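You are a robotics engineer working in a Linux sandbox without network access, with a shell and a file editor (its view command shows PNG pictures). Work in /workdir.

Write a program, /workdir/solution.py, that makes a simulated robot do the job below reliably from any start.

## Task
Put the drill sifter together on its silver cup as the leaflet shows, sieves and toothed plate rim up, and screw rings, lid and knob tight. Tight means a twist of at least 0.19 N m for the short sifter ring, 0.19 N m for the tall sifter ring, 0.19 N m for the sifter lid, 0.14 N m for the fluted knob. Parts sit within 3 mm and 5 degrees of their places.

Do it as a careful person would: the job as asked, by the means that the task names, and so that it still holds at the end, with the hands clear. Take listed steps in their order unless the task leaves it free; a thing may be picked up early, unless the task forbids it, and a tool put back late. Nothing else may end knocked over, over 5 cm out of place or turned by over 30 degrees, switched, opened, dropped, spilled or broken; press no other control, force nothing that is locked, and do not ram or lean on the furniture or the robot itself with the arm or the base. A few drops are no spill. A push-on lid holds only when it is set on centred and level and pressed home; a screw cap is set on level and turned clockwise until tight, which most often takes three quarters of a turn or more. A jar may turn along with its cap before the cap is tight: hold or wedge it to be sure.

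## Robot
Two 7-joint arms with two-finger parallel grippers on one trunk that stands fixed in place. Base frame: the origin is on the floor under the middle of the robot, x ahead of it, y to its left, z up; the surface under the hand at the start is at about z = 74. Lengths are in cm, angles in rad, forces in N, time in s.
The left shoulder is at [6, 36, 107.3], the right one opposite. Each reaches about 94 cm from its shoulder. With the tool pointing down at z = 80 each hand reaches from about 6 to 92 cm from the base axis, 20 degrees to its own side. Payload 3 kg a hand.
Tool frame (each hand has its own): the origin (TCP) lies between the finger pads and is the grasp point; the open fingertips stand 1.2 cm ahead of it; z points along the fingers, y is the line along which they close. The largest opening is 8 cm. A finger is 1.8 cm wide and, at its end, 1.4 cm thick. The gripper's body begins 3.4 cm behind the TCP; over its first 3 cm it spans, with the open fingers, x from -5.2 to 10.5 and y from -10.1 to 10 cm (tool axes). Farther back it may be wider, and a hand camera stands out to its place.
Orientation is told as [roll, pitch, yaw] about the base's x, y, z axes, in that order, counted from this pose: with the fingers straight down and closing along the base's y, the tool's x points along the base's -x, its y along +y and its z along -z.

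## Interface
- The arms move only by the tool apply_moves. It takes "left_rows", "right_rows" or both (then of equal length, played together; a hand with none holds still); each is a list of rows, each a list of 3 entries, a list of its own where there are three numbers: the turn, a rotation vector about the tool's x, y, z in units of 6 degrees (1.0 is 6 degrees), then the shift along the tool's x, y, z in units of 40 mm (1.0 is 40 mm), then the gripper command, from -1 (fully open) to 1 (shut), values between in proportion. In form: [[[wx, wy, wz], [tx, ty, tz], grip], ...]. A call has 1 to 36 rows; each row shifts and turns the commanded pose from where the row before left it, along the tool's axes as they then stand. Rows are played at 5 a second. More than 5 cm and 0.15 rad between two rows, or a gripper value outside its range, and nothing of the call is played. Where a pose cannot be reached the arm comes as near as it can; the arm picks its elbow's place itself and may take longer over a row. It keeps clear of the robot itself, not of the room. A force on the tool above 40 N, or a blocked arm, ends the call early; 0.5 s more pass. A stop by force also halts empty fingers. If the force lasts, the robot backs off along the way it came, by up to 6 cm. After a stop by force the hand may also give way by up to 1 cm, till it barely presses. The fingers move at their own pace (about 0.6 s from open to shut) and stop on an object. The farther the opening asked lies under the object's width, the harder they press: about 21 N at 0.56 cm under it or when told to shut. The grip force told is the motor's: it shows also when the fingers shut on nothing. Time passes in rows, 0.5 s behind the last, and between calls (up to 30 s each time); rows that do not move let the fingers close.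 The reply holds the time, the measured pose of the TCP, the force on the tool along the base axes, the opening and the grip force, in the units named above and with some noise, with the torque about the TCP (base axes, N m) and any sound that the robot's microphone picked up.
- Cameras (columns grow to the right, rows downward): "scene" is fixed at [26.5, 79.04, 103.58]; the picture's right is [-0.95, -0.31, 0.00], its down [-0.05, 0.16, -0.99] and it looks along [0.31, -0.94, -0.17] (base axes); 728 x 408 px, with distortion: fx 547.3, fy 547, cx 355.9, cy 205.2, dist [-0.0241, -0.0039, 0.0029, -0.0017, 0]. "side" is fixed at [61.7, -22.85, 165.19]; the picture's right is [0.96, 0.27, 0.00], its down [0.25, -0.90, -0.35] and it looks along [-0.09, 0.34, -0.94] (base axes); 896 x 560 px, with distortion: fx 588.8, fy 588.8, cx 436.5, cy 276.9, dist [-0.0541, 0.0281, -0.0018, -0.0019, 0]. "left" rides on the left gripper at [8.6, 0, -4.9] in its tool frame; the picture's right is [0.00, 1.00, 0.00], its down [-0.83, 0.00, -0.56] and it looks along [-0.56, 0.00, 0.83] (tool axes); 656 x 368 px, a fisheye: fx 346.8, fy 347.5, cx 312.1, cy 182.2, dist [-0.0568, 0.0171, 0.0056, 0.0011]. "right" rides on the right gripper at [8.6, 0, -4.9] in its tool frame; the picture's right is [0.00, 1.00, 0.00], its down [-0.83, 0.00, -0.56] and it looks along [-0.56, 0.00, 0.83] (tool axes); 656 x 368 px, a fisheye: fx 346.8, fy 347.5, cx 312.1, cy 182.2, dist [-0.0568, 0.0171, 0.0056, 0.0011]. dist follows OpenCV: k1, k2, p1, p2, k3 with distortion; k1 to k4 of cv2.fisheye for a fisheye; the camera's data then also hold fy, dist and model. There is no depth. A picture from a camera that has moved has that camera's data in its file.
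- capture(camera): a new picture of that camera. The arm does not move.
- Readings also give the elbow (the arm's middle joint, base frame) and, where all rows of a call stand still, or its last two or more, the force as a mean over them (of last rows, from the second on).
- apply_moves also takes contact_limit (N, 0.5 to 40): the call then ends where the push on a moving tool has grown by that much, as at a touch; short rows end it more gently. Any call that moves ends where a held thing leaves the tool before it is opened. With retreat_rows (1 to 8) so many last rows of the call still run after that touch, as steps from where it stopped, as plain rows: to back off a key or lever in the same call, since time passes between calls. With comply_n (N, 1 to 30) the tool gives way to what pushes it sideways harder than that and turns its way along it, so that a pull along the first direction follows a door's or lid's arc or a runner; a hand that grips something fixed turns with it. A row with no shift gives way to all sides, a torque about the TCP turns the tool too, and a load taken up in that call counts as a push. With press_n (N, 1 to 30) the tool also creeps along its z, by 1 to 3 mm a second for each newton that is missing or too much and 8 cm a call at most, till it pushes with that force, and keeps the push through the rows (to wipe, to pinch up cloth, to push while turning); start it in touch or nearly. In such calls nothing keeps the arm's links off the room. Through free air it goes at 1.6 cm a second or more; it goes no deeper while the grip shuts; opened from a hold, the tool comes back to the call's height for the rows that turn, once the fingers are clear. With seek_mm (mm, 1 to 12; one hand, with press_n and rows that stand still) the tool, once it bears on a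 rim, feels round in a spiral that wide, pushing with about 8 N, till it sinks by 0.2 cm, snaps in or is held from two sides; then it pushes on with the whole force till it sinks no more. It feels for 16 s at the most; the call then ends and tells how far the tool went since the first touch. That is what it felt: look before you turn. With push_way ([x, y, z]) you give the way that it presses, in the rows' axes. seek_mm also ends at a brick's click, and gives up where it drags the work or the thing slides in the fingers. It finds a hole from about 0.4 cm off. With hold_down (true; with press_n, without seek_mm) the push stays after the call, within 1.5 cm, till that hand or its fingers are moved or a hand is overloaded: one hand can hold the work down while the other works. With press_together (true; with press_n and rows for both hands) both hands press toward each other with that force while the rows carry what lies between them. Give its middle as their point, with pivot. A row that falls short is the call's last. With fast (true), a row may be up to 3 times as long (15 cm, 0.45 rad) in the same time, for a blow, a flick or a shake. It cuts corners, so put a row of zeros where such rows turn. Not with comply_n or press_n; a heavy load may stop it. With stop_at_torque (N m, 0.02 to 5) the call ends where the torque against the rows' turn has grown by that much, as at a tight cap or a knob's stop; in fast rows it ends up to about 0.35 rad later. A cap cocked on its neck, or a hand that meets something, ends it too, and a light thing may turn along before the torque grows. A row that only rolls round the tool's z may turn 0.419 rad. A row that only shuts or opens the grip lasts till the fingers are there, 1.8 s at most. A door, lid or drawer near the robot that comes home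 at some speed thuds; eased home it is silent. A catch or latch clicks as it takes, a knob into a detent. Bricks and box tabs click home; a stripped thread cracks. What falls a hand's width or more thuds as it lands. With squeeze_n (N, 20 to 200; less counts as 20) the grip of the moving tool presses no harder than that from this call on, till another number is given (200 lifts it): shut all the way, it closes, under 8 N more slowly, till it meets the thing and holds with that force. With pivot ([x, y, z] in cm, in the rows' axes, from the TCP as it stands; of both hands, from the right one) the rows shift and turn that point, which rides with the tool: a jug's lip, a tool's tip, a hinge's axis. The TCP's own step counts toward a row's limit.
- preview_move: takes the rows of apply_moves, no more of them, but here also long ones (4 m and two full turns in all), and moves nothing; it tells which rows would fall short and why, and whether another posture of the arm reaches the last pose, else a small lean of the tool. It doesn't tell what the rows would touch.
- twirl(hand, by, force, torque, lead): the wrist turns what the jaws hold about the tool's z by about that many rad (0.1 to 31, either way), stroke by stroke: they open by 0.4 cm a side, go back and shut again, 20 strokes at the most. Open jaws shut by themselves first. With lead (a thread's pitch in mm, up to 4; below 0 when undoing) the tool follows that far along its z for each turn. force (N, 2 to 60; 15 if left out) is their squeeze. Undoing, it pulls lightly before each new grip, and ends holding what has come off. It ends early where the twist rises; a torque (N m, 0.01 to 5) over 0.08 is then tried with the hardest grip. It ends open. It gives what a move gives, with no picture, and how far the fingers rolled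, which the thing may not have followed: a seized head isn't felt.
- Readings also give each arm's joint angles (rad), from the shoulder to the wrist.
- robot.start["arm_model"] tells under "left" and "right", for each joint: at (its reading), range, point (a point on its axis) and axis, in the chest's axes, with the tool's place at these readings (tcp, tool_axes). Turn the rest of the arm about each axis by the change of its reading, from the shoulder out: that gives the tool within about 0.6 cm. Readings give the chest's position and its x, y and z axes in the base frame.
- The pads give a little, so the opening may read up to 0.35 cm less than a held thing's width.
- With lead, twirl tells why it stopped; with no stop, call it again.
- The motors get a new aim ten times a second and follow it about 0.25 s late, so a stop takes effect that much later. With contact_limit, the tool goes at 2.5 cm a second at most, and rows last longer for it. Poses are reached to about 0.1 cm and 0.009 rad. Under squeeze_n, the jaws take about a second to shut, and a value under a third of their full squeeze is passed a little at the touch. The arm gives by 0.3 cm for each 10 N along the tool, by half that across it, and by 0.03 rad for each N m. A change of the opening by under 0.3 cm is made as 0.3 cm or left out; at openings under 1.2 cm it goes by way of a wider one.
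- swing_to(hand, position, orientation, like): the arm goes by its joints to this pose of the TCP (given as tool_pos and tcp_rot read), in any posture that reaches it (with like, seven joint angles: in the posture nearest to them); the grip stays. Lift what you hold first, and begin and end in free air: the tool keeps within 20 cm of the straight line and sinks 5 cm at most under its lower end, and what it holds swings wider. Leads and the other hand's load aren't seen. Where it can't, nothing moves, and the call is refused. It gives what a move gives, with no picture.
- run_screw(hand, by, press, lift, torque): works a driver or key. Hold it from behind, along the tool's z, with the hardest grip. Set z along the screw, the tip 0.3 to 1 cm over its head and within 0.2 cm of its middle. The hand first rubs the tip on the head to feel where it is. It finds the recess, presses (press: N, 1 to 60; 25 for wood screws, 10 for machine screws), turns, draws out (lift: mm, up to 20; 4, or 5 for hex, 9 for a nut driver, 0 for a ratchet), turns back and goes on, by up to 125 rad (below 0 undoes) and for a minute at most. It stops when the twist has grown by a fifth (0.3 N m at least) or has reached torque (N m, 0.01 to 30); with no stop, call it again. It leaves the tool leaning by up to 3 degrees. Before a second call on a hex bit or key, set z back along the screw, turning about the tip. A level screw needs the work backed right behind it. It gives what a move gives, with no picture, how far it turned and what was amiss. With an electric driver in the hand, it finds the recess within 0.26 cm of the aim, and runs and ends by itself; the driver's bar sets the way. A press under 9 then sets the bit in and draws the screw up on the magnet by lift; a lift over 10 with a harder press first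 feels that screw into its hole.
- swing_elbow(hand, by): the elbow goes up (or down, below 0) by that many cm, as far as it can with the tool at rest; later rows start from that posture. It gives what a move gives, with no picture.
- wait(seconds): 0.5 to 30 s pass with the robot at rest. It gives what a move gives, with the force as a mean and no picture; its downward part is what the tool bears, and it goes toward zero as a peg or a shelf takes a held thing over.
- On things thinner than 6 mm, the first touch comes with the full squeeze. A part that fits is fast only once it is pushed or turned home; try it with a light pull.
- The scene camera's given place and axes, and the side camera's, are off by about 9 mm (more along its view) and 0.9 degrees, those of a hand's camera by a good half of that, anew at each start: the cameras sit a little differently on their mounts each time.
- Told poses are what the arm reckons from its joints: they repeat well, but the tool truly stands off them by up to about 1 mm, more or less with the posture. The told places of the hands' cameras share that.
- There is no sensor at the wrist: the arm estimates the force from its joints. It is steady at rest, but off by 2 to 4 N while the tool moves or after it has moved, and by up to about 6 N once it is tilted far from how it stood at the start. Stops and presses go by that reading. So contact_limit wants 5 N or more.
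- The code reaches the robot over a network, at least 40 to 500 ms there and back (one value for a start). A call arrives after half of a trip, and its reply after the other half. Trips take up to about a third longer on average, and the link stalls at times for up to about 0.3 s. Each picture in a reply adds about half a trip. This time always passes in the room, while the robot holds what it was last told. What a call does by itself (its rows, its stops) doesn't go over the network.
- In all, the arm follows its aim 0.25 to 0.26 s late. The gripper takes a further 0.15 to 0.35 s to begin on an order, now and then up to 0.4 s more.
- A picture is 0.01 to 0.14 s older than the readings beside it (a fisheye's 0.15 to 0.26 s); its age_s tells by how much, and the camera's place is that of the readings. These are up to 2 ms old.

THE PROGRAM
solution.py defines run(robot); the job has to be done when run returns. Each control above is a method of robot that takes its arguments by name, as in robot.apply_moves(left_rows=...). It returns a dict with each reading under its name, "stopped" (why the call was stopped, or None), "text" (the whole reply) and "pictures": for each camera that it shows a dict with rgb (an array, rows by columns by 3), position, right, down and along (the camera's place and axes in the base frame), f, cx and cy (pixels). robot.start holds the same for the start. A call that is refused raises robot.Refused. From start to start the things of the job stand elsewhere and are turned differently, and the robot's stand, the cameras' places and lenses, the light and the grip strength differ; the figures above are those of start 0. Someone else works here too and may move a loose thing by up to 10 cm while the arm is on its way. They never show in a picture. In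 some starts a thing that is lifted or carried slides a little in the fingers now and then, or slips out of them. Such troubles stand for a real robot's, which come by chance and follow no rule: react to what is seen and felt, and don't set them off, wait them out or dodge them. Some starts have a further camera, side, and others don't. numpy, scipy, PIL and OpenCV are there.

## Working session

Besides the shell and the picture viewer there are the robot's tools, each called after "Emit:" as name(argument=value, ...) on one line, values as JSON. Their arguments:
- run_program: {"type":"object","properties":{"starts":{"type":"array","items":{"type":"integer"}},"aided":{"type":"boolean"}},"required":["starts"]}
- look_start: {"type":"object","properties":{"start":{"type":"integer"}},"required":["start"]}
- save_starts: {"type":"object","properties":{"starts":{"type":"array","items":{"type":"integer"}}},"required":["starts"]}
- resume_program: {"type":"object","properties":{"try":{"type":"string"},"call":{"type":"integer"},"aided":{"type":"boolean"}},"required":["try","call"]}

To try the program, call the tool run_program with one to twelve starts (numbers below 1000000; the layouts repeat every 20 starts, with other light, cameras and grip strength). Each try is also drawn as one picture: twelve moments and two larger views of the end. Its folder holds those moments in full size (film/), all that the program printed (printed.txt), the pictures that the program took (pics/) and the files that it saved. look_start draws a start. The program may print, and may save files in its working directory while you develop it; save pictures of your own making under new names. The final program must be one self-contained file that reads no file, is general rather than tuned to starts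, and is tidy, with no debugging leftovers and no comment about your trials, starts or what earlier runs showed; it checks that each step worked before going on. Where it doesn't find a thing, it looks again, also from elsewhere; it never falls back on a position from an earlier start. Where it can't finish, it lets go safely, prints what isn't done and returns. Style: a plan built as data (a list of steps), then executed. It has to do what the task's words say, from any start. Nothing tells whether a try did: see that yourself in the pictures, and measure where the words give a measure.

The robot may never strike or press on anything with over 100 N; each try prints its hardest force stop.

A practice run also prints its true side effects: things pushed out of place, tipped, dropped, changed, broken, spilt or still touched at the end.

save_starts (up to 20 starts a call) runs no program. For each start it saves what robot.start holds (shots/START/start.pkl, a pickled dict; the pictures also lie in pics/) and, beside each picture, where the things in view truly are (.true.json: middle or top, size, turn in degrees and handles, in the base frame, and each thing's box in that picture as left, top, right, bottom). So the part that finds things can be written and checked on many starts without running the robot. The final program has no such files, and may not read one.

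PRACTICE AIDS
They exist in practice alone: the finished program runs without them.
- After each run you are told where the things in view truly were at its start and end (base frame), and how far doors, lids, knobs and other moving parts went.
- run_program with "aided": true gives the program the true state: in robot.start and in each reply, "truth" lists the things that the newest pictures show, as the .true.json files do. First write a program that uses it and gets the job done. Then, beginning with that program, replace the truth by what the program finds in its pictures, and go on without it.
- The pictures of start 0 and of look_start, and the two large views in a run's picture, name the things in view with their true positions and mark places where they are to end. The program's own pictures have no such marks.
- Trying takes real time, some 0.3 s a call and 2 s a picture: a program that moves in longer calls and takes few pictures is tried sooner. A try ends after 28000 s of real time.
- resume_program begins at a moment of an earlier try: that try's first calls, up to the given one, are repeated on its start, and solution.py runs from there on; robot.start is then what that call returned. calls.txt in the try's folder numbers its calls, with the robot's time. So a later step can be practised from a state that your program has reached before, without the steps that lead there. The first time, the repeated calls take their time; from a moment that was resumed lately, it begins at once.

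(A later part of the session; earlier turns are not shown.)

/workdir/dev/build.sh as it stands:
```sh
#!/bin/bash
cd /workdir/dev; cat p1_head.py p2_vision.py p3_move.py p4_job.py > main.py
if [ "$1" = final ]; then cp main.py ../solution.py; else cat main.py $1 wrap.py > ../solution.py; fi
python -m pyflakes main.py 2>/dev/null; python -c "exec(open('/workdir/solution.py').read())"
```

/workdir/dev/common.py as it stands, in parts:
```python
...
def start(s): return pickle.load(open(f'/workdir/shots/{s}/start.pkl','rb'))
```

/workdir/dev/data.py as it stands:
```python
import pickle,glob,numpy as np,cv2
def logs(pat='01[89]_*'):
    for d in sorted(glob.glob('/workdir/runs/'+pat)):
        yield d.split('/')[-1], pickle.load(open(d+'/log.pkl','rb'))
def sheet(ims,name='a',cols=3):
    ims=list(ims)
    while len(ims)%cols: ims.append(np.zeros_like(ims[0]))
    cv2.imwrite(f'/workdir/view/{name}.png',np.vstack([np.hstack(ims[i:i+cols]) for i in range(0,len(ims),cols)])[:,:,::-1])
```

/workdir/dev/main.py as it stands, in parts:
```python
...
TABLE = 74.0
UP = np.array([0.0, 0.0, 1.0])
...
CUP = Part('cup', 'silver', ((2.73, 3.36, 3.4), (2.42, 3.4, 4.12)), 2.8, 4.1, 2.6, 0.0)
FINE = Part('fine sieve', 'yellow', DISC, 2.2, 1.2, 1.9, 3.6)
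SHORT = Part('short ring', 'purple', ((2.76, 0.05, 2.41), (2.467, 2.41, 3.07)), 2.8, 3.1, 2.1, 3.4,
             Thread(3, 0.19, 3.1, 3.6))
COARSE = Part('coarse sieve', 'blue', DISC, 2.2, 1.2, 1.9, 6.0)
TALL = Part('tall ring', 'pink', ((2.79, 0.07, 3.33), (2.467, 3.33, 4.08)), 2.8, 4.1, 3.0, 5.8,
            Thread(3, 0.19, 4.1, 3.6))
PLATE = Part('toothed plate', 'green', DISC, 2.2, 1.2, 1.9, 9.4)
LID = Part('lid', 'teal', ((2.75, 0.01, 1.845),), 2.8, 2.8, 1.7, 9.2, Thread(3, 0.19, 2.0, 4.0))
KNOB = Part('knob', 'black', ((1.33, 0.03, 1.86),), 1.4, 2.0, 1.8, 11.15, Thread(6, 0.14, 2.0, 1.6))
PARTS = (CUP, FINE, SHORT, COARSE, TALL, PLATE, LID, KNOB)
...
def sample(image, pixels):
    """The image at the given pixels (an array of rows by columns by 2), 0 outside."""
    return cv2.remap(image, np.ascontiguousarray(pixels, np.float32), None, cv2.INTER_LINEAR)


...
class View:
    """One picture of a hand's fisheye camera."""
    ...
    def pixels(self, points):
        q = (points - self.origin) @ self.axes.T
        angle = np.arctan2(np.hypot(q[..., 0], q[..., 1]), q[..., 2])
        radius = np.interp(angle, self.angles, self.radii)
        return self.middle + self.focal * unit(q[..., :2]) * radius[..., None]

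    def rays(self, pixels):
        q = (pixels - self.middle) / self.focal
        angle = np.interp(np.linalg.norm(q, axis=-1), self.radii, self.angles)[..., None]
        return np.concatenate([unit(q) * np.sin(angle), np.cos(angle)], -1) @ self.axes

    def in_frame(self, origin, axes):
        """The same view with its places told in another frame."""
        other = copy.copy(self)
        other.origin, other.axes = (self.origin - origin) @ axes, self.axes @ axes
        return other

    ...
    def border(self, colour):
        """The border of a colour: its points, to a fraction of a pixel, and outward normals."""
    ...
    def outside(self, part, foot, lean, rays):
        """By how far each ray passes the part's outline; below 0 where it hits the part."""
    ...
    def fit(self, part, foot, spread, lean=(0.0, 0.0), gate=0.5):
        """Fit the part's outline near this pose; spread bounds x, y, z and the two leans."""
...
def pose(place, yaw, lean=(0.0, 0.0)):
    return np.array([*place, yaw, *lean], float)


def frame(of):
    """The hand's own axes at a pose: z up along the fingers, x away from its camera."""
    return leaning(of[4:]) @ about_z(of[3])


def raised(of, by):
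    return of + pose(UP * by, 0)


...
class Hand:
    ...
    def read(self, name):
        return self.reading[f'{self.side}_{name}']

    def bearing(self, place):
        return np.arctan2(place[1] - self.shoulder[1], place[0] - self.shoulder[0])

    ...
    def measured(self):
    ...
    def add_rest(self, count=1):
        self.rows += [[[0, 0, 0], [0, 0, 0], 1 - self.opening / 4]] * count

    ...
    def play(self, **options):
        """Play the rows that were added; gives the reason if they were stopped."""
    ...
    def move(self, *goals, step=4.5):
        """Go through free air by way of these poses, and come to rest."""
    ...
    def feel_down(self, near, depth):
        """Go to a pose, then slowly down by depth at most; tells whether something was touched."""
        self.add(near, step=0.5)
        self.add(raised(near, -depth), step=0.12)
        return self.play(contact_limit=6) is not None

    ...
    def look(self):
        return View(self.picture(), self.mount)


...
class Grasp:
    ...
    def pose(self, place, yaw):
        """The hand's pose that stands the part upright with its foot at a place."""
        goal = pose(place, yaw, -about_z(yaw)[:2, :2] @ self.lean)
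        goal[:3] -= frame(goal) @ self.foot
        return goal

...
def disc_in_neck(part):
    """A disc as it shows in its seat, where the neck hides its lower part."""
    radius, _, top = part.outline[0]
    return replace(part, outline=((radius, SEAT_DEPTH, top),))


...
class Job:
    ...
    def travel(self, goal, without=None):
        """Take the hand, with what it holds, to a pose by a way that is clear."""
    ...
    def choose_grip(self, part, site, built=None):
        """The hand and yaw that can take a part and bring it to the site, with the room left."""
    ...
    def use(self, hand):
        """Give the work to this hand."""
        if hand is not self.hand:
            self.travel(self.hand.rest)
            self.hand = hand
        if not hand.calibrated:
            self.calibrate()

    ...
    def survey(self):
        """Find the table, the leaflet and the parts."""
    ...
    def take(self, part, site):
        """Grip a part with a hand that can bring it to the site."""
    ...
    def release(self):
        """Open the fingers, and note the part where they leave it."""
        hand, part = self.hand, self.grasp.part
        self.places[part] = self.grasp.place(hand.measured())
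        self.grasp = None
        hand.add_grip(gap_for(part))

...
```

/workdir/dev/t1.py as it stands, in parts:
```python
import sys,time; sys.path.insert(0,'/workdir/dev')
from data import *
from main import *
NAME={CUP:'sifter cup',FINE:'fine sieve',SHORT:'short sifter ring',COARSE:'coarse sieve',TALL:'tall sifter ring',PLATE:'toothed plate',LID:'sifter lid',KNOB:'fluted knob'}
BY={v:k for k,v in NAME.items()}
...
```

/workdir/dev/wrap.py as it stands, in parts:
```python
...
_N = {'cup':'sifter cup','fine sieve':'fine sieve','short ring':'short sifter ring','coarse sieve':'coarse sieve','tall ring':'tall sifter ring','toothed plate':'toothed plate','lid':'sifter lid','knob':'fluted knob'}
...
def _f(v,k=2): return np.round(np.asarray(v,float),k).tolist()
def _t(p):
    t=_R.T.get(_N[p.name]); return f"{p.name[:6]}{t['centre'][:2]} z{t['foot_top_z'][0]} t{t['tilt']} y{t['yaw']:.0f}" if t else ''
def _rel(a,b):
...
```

```bash
cd /workdir/dev; cat > d.py <<'E'
import sys,time,glob,pickle; sys.path.insert(0,'/workdir/dev')
import numpy as np, cv2
from main import *
from data import sheet
NAME={CUP:'sifter cup',FINE:'fine sieve',SHORT:'short sifter ring',COARSE:'coarse sieve',TALL:'tall sifter ring',PLATE:'toothed plate',LID:'sifter lid',KNOB:'fluted knob'}
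P={p.name:p for p in PARTS}
def load(pat):
    for d in sorted(glob.glob('/workdir/runs/'+pat)):
        try: L=pickle.load(open(d+'/dev.pkl','rb'))
        except Exception: continue
        yield d.split('/')[-1],L
def pic(e):
    p=dict(e['pic']); p['rgb']=cv2.imdecode(p['rgb'],1); return p
def view(e): return View(pic(e),e['mount'])
def truth(e,p):
    t=e['T'][NAME[p]]; return np.array([*t['centre'][:2],t['foot_top_z'][0]])
def overlay(v,p,s,half=40,zoom=4,txt=''):
    c=v.pixels(s.foot+UP*p.height/2)
    gx,gy=np.meshgrid((np.arange(2*half*zoom)+.5)/zoom-half+c[0],(np.arange(2*half*zoom)+.5)/zoom-half+c[1])
    px=np.dstack([gx,gy]); im=np.clip(sample(v.rgb,px)*300,0,255).astype(np.uint8)
    o=(v.outside(p,s.foot,s.lean,v.rays(px.reshape(-1,2))).reshape(gx.shape)<0).astype(np.uint8)
    im[o>cv2.erode(o,None)]=255
    for q in v.border(p.colour)[0]:
        u=((q-c+half)*zoom-.5).round().astype(int)
        if 0<=u[0]<im.shape[1] and 0<=u[1]<im.shape[0]: im[u[1],u[0]]=(0,255,255) if p.colour not in('teal','green') else (255,0,0)
    cv2.putText(im,f'{s.cover:.2f} {txt}',(5,15),0,.5,(255,255,255)); return im
E
cat > u1.py <<'E'
from d import *
ims=[]
for n,L in load('020_start[25]*'):
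    for e in L:
        if e['kind']=='pic' and e['grasp'] and len(ims)<12 and e['n'] in (27,29,31,36,44,46,48):
            p=P[e['grasp'][0]]; v=view(e); t=e['tool']; vv=v.in_frame(t[:3],frame(t))
            g=e['grasp']; s=vv.fit(p,g[1]+g[3][:3],(0.5,0.2,0.5,0,0.15),g[2]+g[3][3:],0.6)
            ims.append(overlay(vv,p,s,100,2,f"{n[9:]} {e['n']} {np.round(s.foot,2)} {s.lean[1]:.2f}"))
sheet(ims,'a',4)
E
python u1.py
```

```text
(no output)
```

View /workdir/view/a.png

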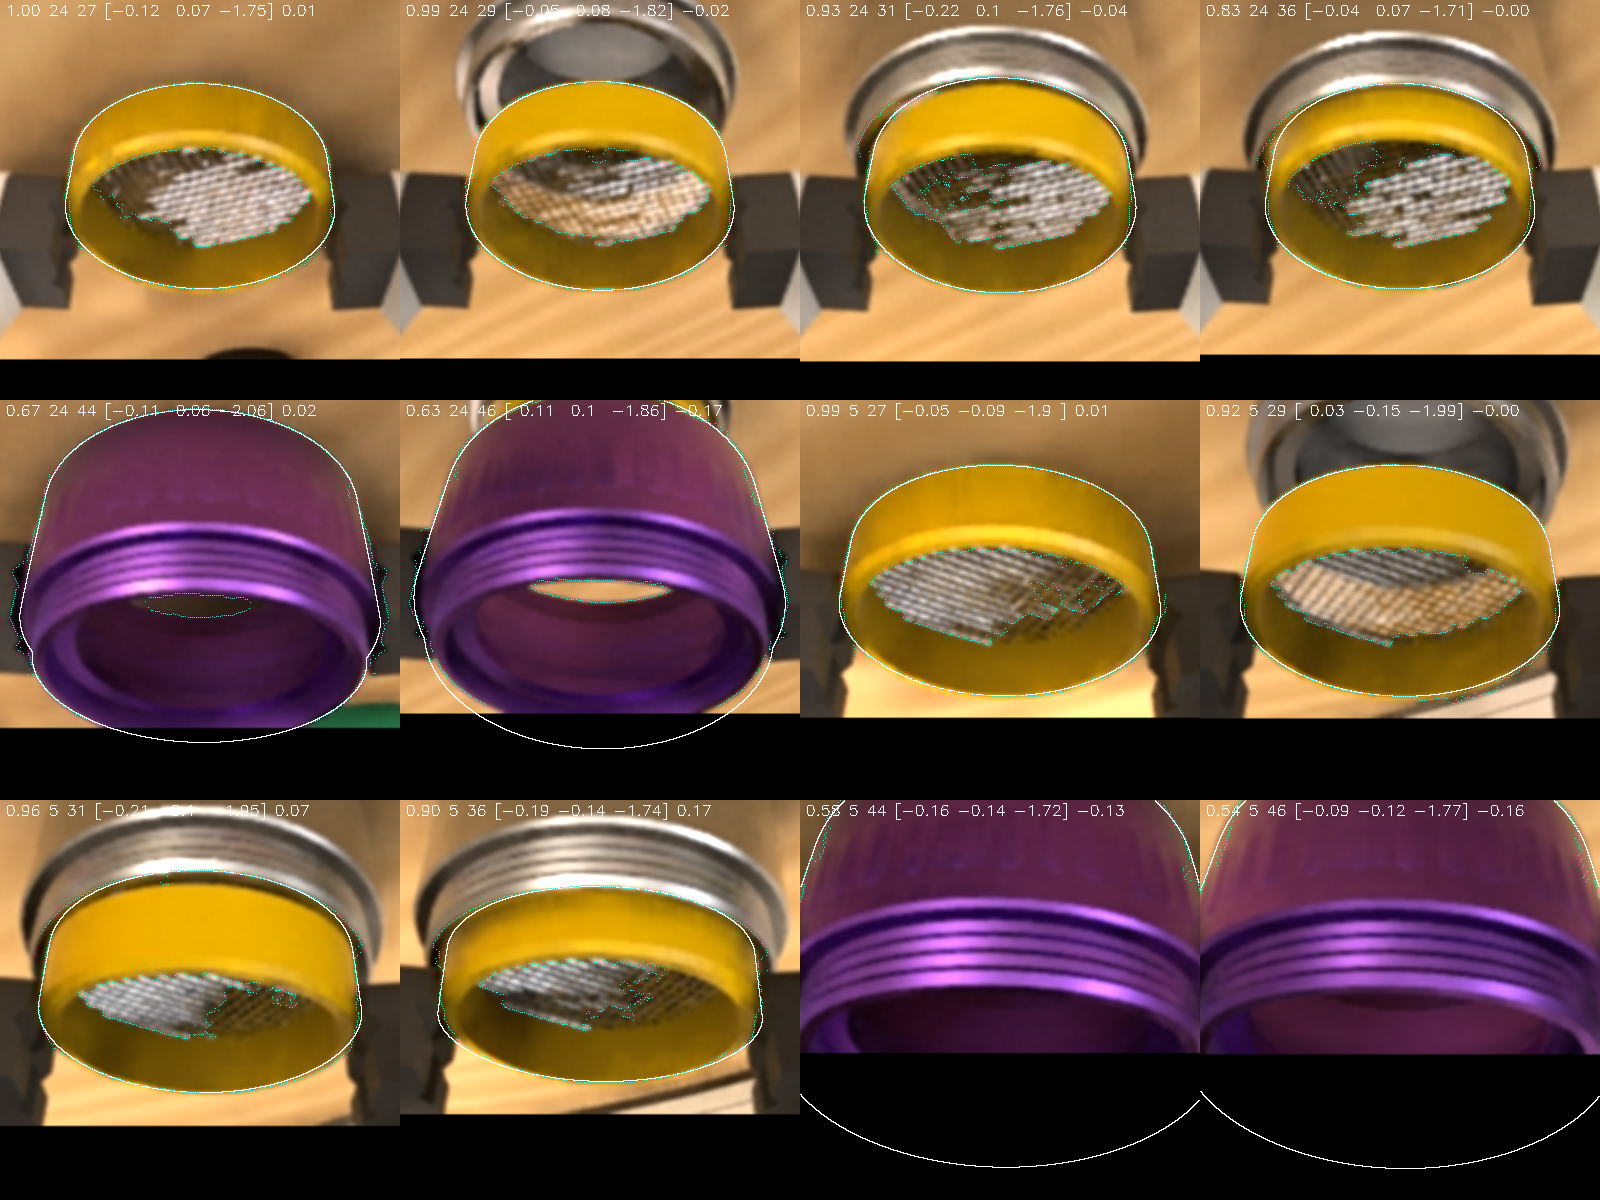

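```bash
cd /workdir/dev; cat > x1.py <<'E'

def run(robot):
    job = Job(robot)
    job.survey()
    rng=np.random.default_rng(int(abs(robot.start['left_tool_pos'][0])*100))
    for part,base,touch,top in ((FINE,CUP,3.6,4.1),(SHORT,CUP,4.0,4.1),(KNOB,LID,11.75-9.2,2.8)):
        job.stack_seen_by=None
        hand,yaw,room=job.choose_grip(part,job.places[base][:2])
        if room<0.3: print('no room',part.name); continue
        job.use(hand); job.stack_seen_by=hand
        job.take(part,job.places[base][:2]); hand=job.hand
        home=job.places[part].copy(); hyaw=hand.aim[3]
        for r in (0.1,0.15,0.2,0.3):
            T=robot.T; site=np.array(T[_N[base.name]]['centre'][:2]); yaw=hand.bearing(site)
            job.travel(job.grasp.pose((*site,TABLE+top+1.5),yaw),without=base); hand.look()
            T=robot.T; d=np.array(T[_N[base.name]]['centre'][:2])-T[_N[part.name]]['centre'][:2]
            a=rng.uniform(0,6.28); site=site+d+r*np.array([np.cos(a),np.sin(a)])
            hand.move(job.grasp.pose((*site,TABLE+top+0.25),yaw),step=0.5)
            print(part.name,'off',r,'dir',round(np.degrees(a-yaw)%360),_t(part),_t(base))
            hand.add_rest(3); t0=robot.time; p0=hand.measured(); st=hand.play(press_n=6,seek_mm=4)
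            hand.aim=hand.measured()
            print('    ->',_t(part),_t(base),'want z',TABLE+touch,'moved',_f((hand.measured()-p0)[:3]),f'dt{robot.time-t0:.1f}',hand.read('wrist_force'),st, [l for l in hand.reading['text'].split('\n') if ':' not in l[:22]][:2])
            hand.move(raised(hand.aim,2),step=0.5)
        try:
            job.travel(job.grasp.pose((*home[:2],TABLE+2),hyaw))
            hand.feel_down(job.grasp.pose((*home[:2],TABLE+0.3),hyaw),1.0); job.release(); hand.move(raised(hand.aim,5))
        except Trouble as e: print(e); return
E
./build.sh x1.py
```

```text
(no output)
```

Emit:
run_program(starts=[5,7,24], aided=true)

```text
start 5: the program ran to its end; ended at 223 s after 75 calls; force stops 1, the hardest at 83 N; side effects: sifter low is still touched; picture: runs/021_start5/film.png
truly, at the start (base frame, cm): sifter cup middle [53.9, 5.6, 76.0], turned 112.0 degrees; fine sieve middle [53.3, -3.4, 74.6], turned 117.0 degrees; coarse sieve middle [45.0, -16.4, 74.6], turned 63.0 degrees; toothed plate middle [58.4, 19.6, 74.6], turned -140.0 degrees; short sifter ring middle [39.5, -4.8, 75.5], turned 74.0 degrees; tall sifter ring middle [44.0, 17.9, 76.0], turned -143.0 degrees; sifter lid middle [52.5, -24.3, 75.4], turned 173.0 degrees; fluted knob middle [39.5, 2.7, 75.0], turned -51.0 degrees; leaflet middle [76.3, 8.0, 87.3], turned -88.0 degrees; teal t-shirt middle [52.6, -61.0, 76.4], its own corners (two of the hem, then the upper outer ends) [[51.9, -58.0, 74.1], [50.7, -60.2, 74.1], [54.9, -65.9, 74.1], [44.6, -59.4, 74.7]], the middle of its top edge [58.7, -60.9, 75.0], 23% lying open
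truly, at the end (base frame, cm): sifter cup middle [39.7, -5.0, 76.1], turned 91.0 degrees; fine sieve middle [53.3, -3.4, 74.6], turned 114.0 degrees; coarse sieve middle [45.0, -16.4, 74.6], turned 63.0 degrees; toothed plate middle [58.4, 19.6, 74.6], turned -140.0 degrees; short sifter ring middle [39.7, -5.0, 79.6], turned 72.0 degrees; tall sifter ring middle [44.0, 17.9, 76.0], turned -143.0 degrees; sifter lid middle [52.5, -24.3, 75.4], turned 173.0 degrees; fluted knob middle [39.5, 2.7, 75.0], turned -51.0 degrees; leaflet middle [76.3, 8.0, 87.3], turned -88.0 degrees; teal t-shirt middle [52.6, -61.0, 76.4], its own corners (two of the hem, then the upper outer ends) [[51.9, -58.0, 74.1], [50.7, -60.2, 74.1], [54.9, -65.9, 74.1], [44.6, -59.4, 74.7]], the middle of its top edge [58.7, -60.9, 75.0], 23% lying open
END ['cup']

start 7: the program ran to its end; ended at 228 s after 75 calls; force stops 1, the hardest at 111 N; side effects: sifter low is still touched; picture: runs/021_start7/film.png
truly, at the start (base frame, cm): sifter cup middle [43.2, 5.5, 76.0], turned -27.0 degrees; fine sieve middle [49.7, -15.0, 74.6], turned -122.0 degrees; coarse sieve middle [54.8, 22.4, 74.6], turned 100.0 degrees; toothed plate middle [55.4, 30.7, 74.6], turned -135.0 degrees; short sifter ring middle [44.0, 22.7, 75.5], turned 15.0 degrees; tall sifter ring middle [60.7, 14.4, 76.0], turned -10.0 degrees; sifter lid middle [46.9, -5.1, 75.4], turned 21.0 degrees; fluted knob middle [61.1, 5.3, 75.0], turned 69.0 degrees; leaflet middle [77.0, 5.0, 87.3], turned -93.0 degrees
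truly, at the end (base frame, cm): sifter cup middle [44.2, 22.7, 76.1], turned -47.0 degrees; fine sieve middle [49.7, -15.1, 74.6], turned -118.0 degrees; coarse sieve middle [54.8, 22.4, 74.6], turned 100.0 degrees; toothed plate middle [55.4, 30.7, 74.6], turned -135.0 degrees; short sifter ring middle [44.2, 22.7, 79.6], turned 14.0 degrees; tall sifter ring middle [60.7, 14.4, 76.0], turned -10.0 degrees; sifter lid middle [46.9, -5.1, 75.4], turned 21.0 degrees; fluted knob middle [61.1, 5.3, 75.0], turned 69.0 degrees; leaflet middle [77.0, 5.0, 87.3], turned -93.0 degrees; teal t-shirt middle [52.6, -51.0, 76.4], its own corners (two of the hem, then the upper outer ends) [[51.9, -48.0, 74.1], [50.7, -50.2, 74.1], [55.0, -55.9, 74.1], [44.6, -49.3, 74.7]], the middle of its top edge [58.7, -50.9, 75.0], 23% lying open
END ['cup']

start 24: the program ran to its end; ended at 241 s after 75 calls; force stops 1, the hardest at 64 N; side effects: sifter low is still touched; picture: runs/021_start24/film.png
truly, at the start (base frame, cm): sifter cup middle [53.1, -18.4, 76.0], turned -111.0 degrees; fine sieve middle [52.6, 13.6, 74.6], turned 153.0 degrees; coarse sieve middle [66.8, 16.8, 74.6], turned -126.0 degrees; toothed plate middle [67.2, 6.5, 74.6], turned -106.0 degrees; short sifter ring middle [52.4, -4.4, 75.5], turned 83.0 degrees; tall sifter ring middle [66.2, 25.4, 76.0], turned 60.0 degrees; sifter lid middle [62.1, -8.8, 75.4], turned 5.0 degrees; fluted knob middle [59.0, 8.2, 75.0], turned 75.0 degrees; leaflet middle [85.1, 6.2, 87.3], turned -91.0 degrees; teal t-shirt middle [62.6, -61.0, 76.4], its own corners (two of the hem, then the upper outer ends) [[61.9, -58.0, 74.1], [60.7, -60.2, 74.1], [65.0, -65.9, 74.1], [54.6, -59.3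, 74.7]], the middle of its top edge [68.7, -60.9, 75.0], 23% lying open
truly, at the end (base frame, cm): sifter cup middle [52.4, -4.2, 76.1], turned -133.0 degrees; fine sieve middle [52.7, 13.7, 74.6], turned 149.0 degrees; coarse sieve middle [66.8, 16.8, 74.6], turned -126.0 degrees; toothed plate middle [67.2, 6.5, 74.6], turned -106.0 degrees; short sifter ring middle [52.4, -4.2, 79.6], turned 83.0 degrees; tall sifter ring middle [66.2, 25.4, 76.0], turned 60.0 degrees; sifter lid middle [62.1, -8.8, 75.4], turned 5.0 degrees; fluted knob middle [59.0, 8.2, 75.0], turned 75.0 degrees; leaflet middle [85.1, 6.2, 87.3], turned -91.0 degrees; teal t-shirt middle [62.6, -61.0, 76.4], its own corners (two of the hem, then the upper outer ends) [[61.9, -58.0, 74.1], [60.7, -60.2, 74.1], [65.0, -65.9, 74.1], [54.6, -59.3, 74.7]], the middle of its top edge [68.7, -60.9, 75.0], 23% lying open
END ['cup']
```

```bash
cd /workdir/runs; for s in 5 7 24; do echo "== $s"; grep -v "survey\|^   [!~]" 021_start$s/dev.txt | cut -c1-420; done
```

```text
== 5
[19 t23] cal left [0.15, 0.18, 0.7] [-0.16, 0.53, -0.64]
[25 t32] grip left fine sieve True [53.09, -3.4, 74.01] fine s[53.3, -3.4] z74.0 t0 y117 w 4.26 22.0 [-0.08, -0.06, 0.05, 0.0, -0.0]
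fine sieve off 0.1 dir 17 fine s[54.0, 5.6] z78.3 t0 y118 cup[53.9, 5.6] z74.0 t0 y112
    -> fine s[54.4, 5.7] z77.6 t0 y116 cup[54.4, 5.7] z74.0 t0 y107 want z 77.6 moved [0.36, 0.11, -0.95] dt17.4 [-0.4, 4.9, 8.0] None ["left joints allow a turn about the tool's z of: [4.363, -2.793]", 'the left tool went since the first touch: [0.39, 0.12, -0.59]']
fine sieve off 0.15 dir 154 fine s[54.3, 5.8] z78.5 t0 y116 cup[54.3, 5.7] z74.0 t0 y107
    -> fine s[53.9, 6.4] z77.6 t0 y115 cup[53.9, 6.4] z74.0 t0 y105 want z 77.6 moved [-0.35, 0.57, -0.88] dt17.4 [-1.4, -1.2, 6.6] None ["left joints allow a turn about the tool's z of: [4.363, -2.793]", 'the left tool went since the first touch: [-0.34, 0.57, -0.5]']
fine sieve off 0.2 dir 262 fine s[53.9, 6.3] z78.5 t0 y116 cup[53.9, 6.5] z74.0 t0 y105
    -> fine s[53.7, 7.0] z77.6 t1 y116 cup[53.7, 7.0] z74.0 t0 y101 want z 77.6 moved [-0.1, 0.71, -0.87] dt17.4 [-2.6, -0.4, 6.2] None ["left joints allow a turn about the tool's z of: [4.363, -2.793]", 'the left tool went since the first touch: [-0.14, 0.73, -0.49]']
fine sieve off 0.3 dir 214 fine s[53.5, 6.9] z78.5 t1 y116 cup[53.7, 7.0] z74.0 t0 y101
    -> fine s[53.7, 7.4] z77.6 t1 y116 cup[53.7, 7.4] z74.0 t0 y99 want z 77.6 moved [0.24, 0.52, -0.89] dt17.4 [-1.5, 0.3, 5.0] None ["left joints allow a turn about the tool's z of: [4.363, -2.793]", 'the left tool went since the first touch: [0.22, 0.54, -0.49]']
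[54 t133] grip left short ring True [39.25, -4.76, 74.02] short [39.5, -4.8] z74.0 t0 y73 w 5.56 21.7 [-0.08, -0.08, 0.31, 0.0, -0.09]
short ring off 0.1 dir 267 short [53.6, 7.3] z78.3 t0 y81 cup[53.7, 7.4] z74.0 t0 y99
    -> short [53.7, 7.2] z78.0 t0 y79 cup[53.7, 7.2] z74.0 t0 y96 want z 78.0 moved [0.12, -0.09, -0.41] dt17.4 [2.9, 2.5, 4.0] None ["left joints allow a turn about the tool's z of: [4.363, -2.793]", 'the left tool went since the first touch: [0.04, -0.06, -0.01]']
short ring off 0.15 dir 179 short [53.6, 7.2] z78.3 t0 y80 cup[53.6, 7.2] z74.3 t0 y98
    -> short [53.5, 7.2] z78.0 t0 y80 cup[53.5, 7.2] z74.0 t0 y98 want z 78.0 moved [-0.11, -0.01, -0.33] dt17.4 [1.6, -1.3, 4.8] None ["left joints allow a turn about the tool's z of: [4.363, -2.793]", 'the left tool went since the first touch: [-0.12, 0.02, 0.0]']
short ring off 0.2 dir 119 short [53.7, 7.4] z78.3 t0 y80 cup[53.7, 7.4] z74.3 t0 y98
    -> short [53.6, 7.4] z78.0 t0 y79 cup[53.6, 7.4] z74.0 t0 y98 want z 78.0 moved [-0.1, -0.05, -0.33] dt17.4 [0.3, -0.3, 3.0] None ["left joints allow a turn about the tool's z of: [4.363, -2.793]", 'the left tool went since the first touch: [-0.14, 0.0, 0.0]']
short ring off 0.3 dir 75 short [54.1, 7.8] z78.3 t0 y80 cup[54.1, 7.8] z74.3 t0 y99
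    -> short [54.0, 7.8] z78.0 t0 y80 cup[54.0, 7.8] z74.0 t0 y99 want z 78.0 moved [-0.1, 0.05, -0.34] dt17.4 [0.2, -2.6, 3.3] None ["left joints allow a turn about the tool's z of: [4.363, -2.793]", 'the left tool went since the first touch: [-0.12, 0.06, 0.0]']
the left hand was stopped: stopped in row 10 (left hand): the force on the tool passed its limit at 83 N (the readings are from after the stop); the commanded pose is now the measured one
END ['cup']
== 7
[19 t25] cal left [0.01, 0.13, 0.01] [0.24, -0.07, 0.32]
[25 t34] grip left fine sieve True [49.68, -15.26, 74.05] fine s[49.7, -15.1] z74.0 t0 y-121 w 4.25 34.4 [-0.0, -0.06, 0.09, 0.0, -0.02]
fine sieve off 0.1 dir 220 fine s[43.1, 5.5] z78.3 t0 y-123 cup[43.2, 5.5] z74.0 t0 y-27
    -> fine s[43.0, 5.5] z77.6 t0 y-121 cup[43.1, 5.4] z74.0 t0 y-30 want z 77.6 moved [-0.12, 0.03, -0.81] dt17.8 [-0.3, 0.9, 4.1] None ["left joints allow a turn about the tool's z of: [4.363, -2.793]", 'the left tool went since the first touch: [-0.16, 0.05, -0.04]']
fine sieve off 0.15 dir 204 fine s[42.9, 5.5] z78.3 t0 y-122 cup[43.0, 5.5] z74.0 t0 y-30
    -> fine s[42.9, 5.4] z77.6 t0 y-122 cup[42.9, 5.5] z74.0 t0 y-35 want z 77.6 moved [0.01, -0.11, -0.7] dt18.0 [1.2, 2.3, 2.6] None ["left joints allow a turn about the tool's z of: [4.363, -2.793]", 'the left tool went since the first touch: [-0.03, -0.09, 0.01]']
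fine sieve off 0.2 dir 28 fine s[43.0, 5.4] z78.3 t0 y-122 cup[42.9, 5.4] z74.0 t0 y-35
    -> fine s[42.9, 5.4] z77.6 t0 y-121 cup[42.9, 5.4] z74.0 t0 y-37 want z 77.6 moved [-0.17, -0.03, -0.74] dt17.2 [0.9, -1.1, 2.9] None ["left joints allow a turn about the tool's z of: [4.363, -2.793]", 'the left tool went since the first touch: [-0.21, -0.03, -0.49]']
fine sieve off 0.3 dir 119 fine s[42.8, 5.8] z78.3 t0 y-121 cup[42.8, 5.5] z74.0 t0 y-37
    -> fine s[42.7, 5.9] z77.6 t0 y-121 cup[42.7, 5.9] z74.0 t0 y-42 want z 77.6 moved [-0.13, 0.09, -0.62] dt17.3 [-1.4, -1.8, -0.2] None ["left joints allow a turn about the tool's z of: [4.363, -2.793]", 'the left tool went since the first touch: [-0.14, 0.1, -0.49]']
[54 t138] grip left short ring True [44.03, 22.52, 74.03] short [44.0, 22.7] z74.0 t0 y15 w 5.46 34.6 [-0.1, -0.08, 0.22, 0.0, -0.04]
short ring off 0.1 dir 280 short [42.7, 5.9] z78.3 t0 y18 cup[42.7, 5.9] z74.0 t0 y-42
    -> short [42.7, 5.8] z78.0 t0 y17 cup[42.8, 5.8] z74.0 t0 y-42 want z 78.0 moved [0.03, -0.09, -0.34] dt17.4 [2.7, 2.4, 1.8] None ["left joints allow a turn about the tool's z of: [4.363, -2.793]", 'the left tool went since the first touch: [0.01, -0.09, 0.0]']
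short ring off 0.15 dir 216 short [42.4, 6.0] z78.2 t0 y18 cup[42.4, 6.0] z74.2 t0 y-41
    -> short [42.5, 5.9] z78.0 t0 y16 cup[42.5, 5.9] z74.0 t0 y-35 want z 78.0 moved [0.04, -0.11, -0.21] dt17.2 [2.4, 2.0, 1.0] None ["left joints allow a turn about the tool's z of: [4.363, -2.793]", 'the left tool went since the first touch: [0.04, -0.09, -0.02]']
short ring off 0.2 dir 110 short [42.5, 6.2] z78.2 t0 y18 cup[42.6, 6.2] z74.2 t0 y-33
    -> short [42.7, 6.0] z78.0 t0 y17 cup[42.7, 6.0] z74.0 t0 y-35 want z 78.0 moved [0.09, -0.2, -0.24] dt17.2 [0.3, 3.5, -0.7] None ["left joints allow a turn about the tool's z of: [4.363, -2.793]", 'the left tool went since the first touch: [0.06, -0.11, 0.0]']
short ring off 0.3 dir 180 short [42.4, 6.3] z78.2 t0 y18 cup[42.4, 6.3] z74.2 t0 y-34
    -> short [42.3, 6.4] z78.0 t0 y18 cup[42.3, 6.5] z74.0 t0 y-40 want z 78.0 moved [-0.12, 0.11, -0.2] dt17.4 [0.3, -0.1, -0.4] None ["left joints allow a turn about the tool's z of: [4.363, -2.793]", 'the left tool went since the first touch: [-0.13, 0.11, 0.01]']
the left hand was stopped: stopped in row 8 (left hand): the force on the tool passed its limit at 111 N (the readings are from after the stop); the commanded pose is now the measured one
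END ['cup']
== 24
[19 t27] cal left [0.33, 0.29, -1.32] [0.35, 0.66, -0.01]
[25 t37] grip left fine sieve True [52.62, 13.67, 74.01] fine s[52.6, 13.6] z74.0 t0 y152 w 4.26 42.4 [-0.0, 0.08, -0.0, 0.0, 0.01]
fine sieve off 0.1 dir 211 fine s[52.9, -18.3] z78.3 t0 y151 cup[53.1, -18.4] z74.0 t0 y-111
    -> fine s[52.8, -18.5] z77.6 t0 y149 cup[52.9, -18.5] z74.0 t0 y-118 want z 77.6 moved [0.01, -0.17, -0.78] dt17.3 [0.6, -0.6, 5.5] None ["left joints allow a turn about the tool's z of: [4.014, -2.443]", 'the left tool went since the first touch: [-0.09, -0.11, -0.57]']
fine sieve off 0.15 dir 215 fine s[52.7, -18.4] z78.3 t0 y150 cup[52.8, -18.4] z74.0 t0 y-118
    -> fine s[52.7, -18.5] z77.6 t0 y150 cup[52.7, -18.5] z74.0 t0 y-123 want z 77.6 moved [-0.04, -0.12, -0.74] dt18.0 [0.9, 0.5, 2.4] None ["left joints allow a turn about the tool's z of: [4.189, -2.443]", 'the left tool went since the first touch: [-0.03, -0.06, -0.02]']
fine sieve off 0.2 dir 314 fine s[52.7, -18.6] z78.4 t0 y149 cup[52.7, -18.5] z74.0 t0 y-123
    -> fine s[52.5, -18.7] z77.6 t0 y147 cup[52.5, -18.7] z74.0 t0 y-131 want z 77.6 moved [-0.19, -0.13, -0.82] dt17.9 [1.0, -0.2, 6.3] None ["left joints allow a turn about the tool's z of: [4.014, -2.443]", 'the left tool went since the first touch: [-0.15, -0.03, 0.0]']
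fine sieve off 0.3 dir 98 fine s[52.6, -18.4] z78.4 t0 y149 cup[52.4, -18.6] z74.0 t0 y-131
    -> fine s[52.7, -18.2] z77.6 t0 y148 cup[52.6, -18.3] z74.0 t0 y-135 want z 77.6 moved [0.08, 0.13, -0.75] dt17.6 [-2.2, -0.6, 6.1] None ["left joints allow a turn about the tool's z of: [4.014, -2.443]", 'the left tool went since the first touch: [0.02, 0.18, -0.49]']
[54 t148] grip left short ring True [52.4, -4.29, 74.01] short [52.4, -4.3] z74.0 t0 y83 w 5.52 41.0 [-0.03, 0.06, 0.02, 0.0, 0.01]
short ring off 0.1 dir 109 short [52.7, -18.0] z78.3 t0 y86 cup[52.7, -18.1] z74.0 t0 y-135
    -> short [52.8, -18.1] z78.0 t0 y84 cup[52.8, -18.1] z74.0 t0 y-135 want z 78.0 moved [0.09, -0.05, -0.3] dt17.6 [1.0, 1.9, 5.7] None ["left joints allow a turn about the tool's z of: [4.014, -2.443]", 'the left tool went since the first touch: [0.06, -0.03, 0.0]']
short ring off 0.15 dir 129 short [52.6, -18.0] z78.1 t1 y86 cup[52.6, -17.9] z74.1 t1 y-133
    -> short [52.5, -18.1] z78.0 t0 y85 cup[52.5, -18.1] z74.0 t0 y-135 want z 78.0 moved [-0.1, -0.09, -0.16] dt17.4 [0.4, -0.2, 5.1] None ["left joints allow a turn about the tool's z of: [4.189, -2.443]", 'the left tool went since the first touch: [-0.15, -0.04, -0.01]']
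short ring off 0.2 dir 100 short [52.6, -17.9] z78.2 t0 y86 cup[52.6, -17.9] z74.2 t0 y-134
    -> short [52.5, -17.8] z78.0 t0 y86 cup[52.5, -17.9] z74.0 t0 y-131 want z 78.0 moved [-0.11, 0.01, -0.21] dt17.6 [0.9, -1.7, 5.1] None ["left joints allow a turn about the tool's z of: [4.189, -2.443]", 'the left tool went since the first touch: [-0.13, 0.04, 0.0]']
short ring off 0.3 dir 138 short [52.6, -17.5] z78.2 t0 y85 cup[52.6, -17.5] z74.2 t0 y-132
    -> short [52.4, -17.6] z78.0 t0 y85 cup[52.4, -17.6] z74.0 t0 y-132 want z 78.0 moved [-0.19, -0.11, -0.25] dt17.3 [-1.1, -0.6, 4.8] None ["left joints allow a turn about the tool's z of: [4.189, -2.443]", 'the left tool went since the first touch: [-0.2, -0.06, -0.01]']
the left hand was stopped: stopped in row 8 (left hand): the force on the tool passed its limit at 64 N (the readings are from after the stop); the commanded pose is now the measured one
END ['cup']
```

```bash
cd /workdir/dev; cat > u2.py <<'E'
from d import *
ims=[]
for n,L in load('020_*'):
    for e in L:
        if e['kind']=='pic' and 'lay_in' in e['at'] and e['at'][-1]=='close_look' and e['at'][-2]=='lay_in':
            p=PARTS[len(e['built'])]; v=view(e); t=truth(e,p)
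            s=v.fit(disc_in_neck(p),t,(0.5,0.5,0.3,0.1,0.1))
            s2=v.fit(disc_in_neck(p),t,(0.5,0.5,0.02,0,0))
            print(n,p.name,np.round(s.foot-t,2),np.round(s.lean,2),np.round(s2.foot-t,2))
            ims.append(overlay(v,disc_in_neck(p),s,100,2,f"{n[9:]} {e['n']}"))
sheet(ims,'a',3)
for n,L in load('020_start5'):
    for e in L:
        if e['kind']=='move' and 48<e['n']<68: print(e['n'],e['at'][-1],e['r']['left_tool_pos'],e['r']['left_wrist_force'],e['r']['left_moment'])
E
python u2.py
```

```text
020_start1 fine sieve [-0.04  0.07  0.06] [0.02 0.  ] [-0.    0.08  0.01]
020_start24 fine sieve [-0.14  0.19  0.09] [-0.01 -0.03] [-0.14  0.16  0.02]
020_start5 fine sieve [-0.42  0.1   0.11] [-0.01 -0.04] [-0.35  0.04  0.03]
020_start5 coarse sieve [-0.47  0.11  0.29] [-0.04 -0.02] [-0.33 -0.05  0.01]
020_start7 fine sieve [-0.12 -0.17  0.08] [-0.08 -0.06] [-0.06 -0.21  0.03]
49 screw_on [53.12, 5.64, 80.2] [0.1, 0.6, -2.5] [-0.04, -0.04, -0.02]
50 screw_on [53.27, 5.62, 83.18] [0.9, 0.6, 1.6] [-0.01, 0.06, 0.03]
51 feel_down [53.3, 5.65, 82.26] [2.1, 1.3, 1.2] [0.02, 0.17, 0.04]
52 stroke [53.51, 5.48, 82.1] [2.8, 1.6, 13.1] [-0.25, 0.13, 0.03]
53 stroke [53.37, 5.63, 81.96] [0.4, 3.5, 15.2] [0.04, 0.26, 0.03]
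54 stroke [53.42, 5.58, 81.95] [-0.2, 2.1, 14.4] [0.06, 0.05, 0.03]
55 stroke [53.29, 5.49, 81.78] [-1.0, 1.3, 12.5] [0.04, 0.18, -0.06]
56 stroke [53.31, 5.51, 81.77] [-0.9, 0.6, 12.5] [0.04, 0.05, -0.05]
57 stroke [53.33, 5.37, 81.73] [1.4, -1.9, 13.2] [-0.36, 0.23, -0.04]
58 stroke [53.33, 5.38, 81.73] [1.3, -1.4, 13.4] [-0.35, 0.23, -0.02]
59 stroke [53.66, 5.34, 81.67] [-1.6, -0.7, 31.4] [0.07, 0.09, 0.22]
60 stroke [53.69, 5.26, 81.68] [0.5, -0.8, 30.8] [-0.1, 0.24, 0.12]
61 screw_on [53.29, 5.62, 82.09] [0.3, -0.5, -0.4] [0.1, 0.04, 0.03]
62 stroke [53.69, 5.19, 81.68] [1.5, -3.1, 31.2] [-0.28, 0.34, 0.05]
63 screw_on [53.27, 5.55, 82.09] [0.5, 0.7, -1.6] [-0.06, 0.08, -0.12]
64 stroke [53.68, 5.25, 81.68] [0.9, -1.6, 32.5] [-0.03, 0.19, 0.07]
65 screw_on [53.26, 5.59, 82.12] [1.1, 0.1, -1.4] [0.0, 0.06, -0.02]
66 move [53.25, 5.62, 84.47] [0.4, 0.9, 0.5] [-0.02, 0.0, -0.06]
```

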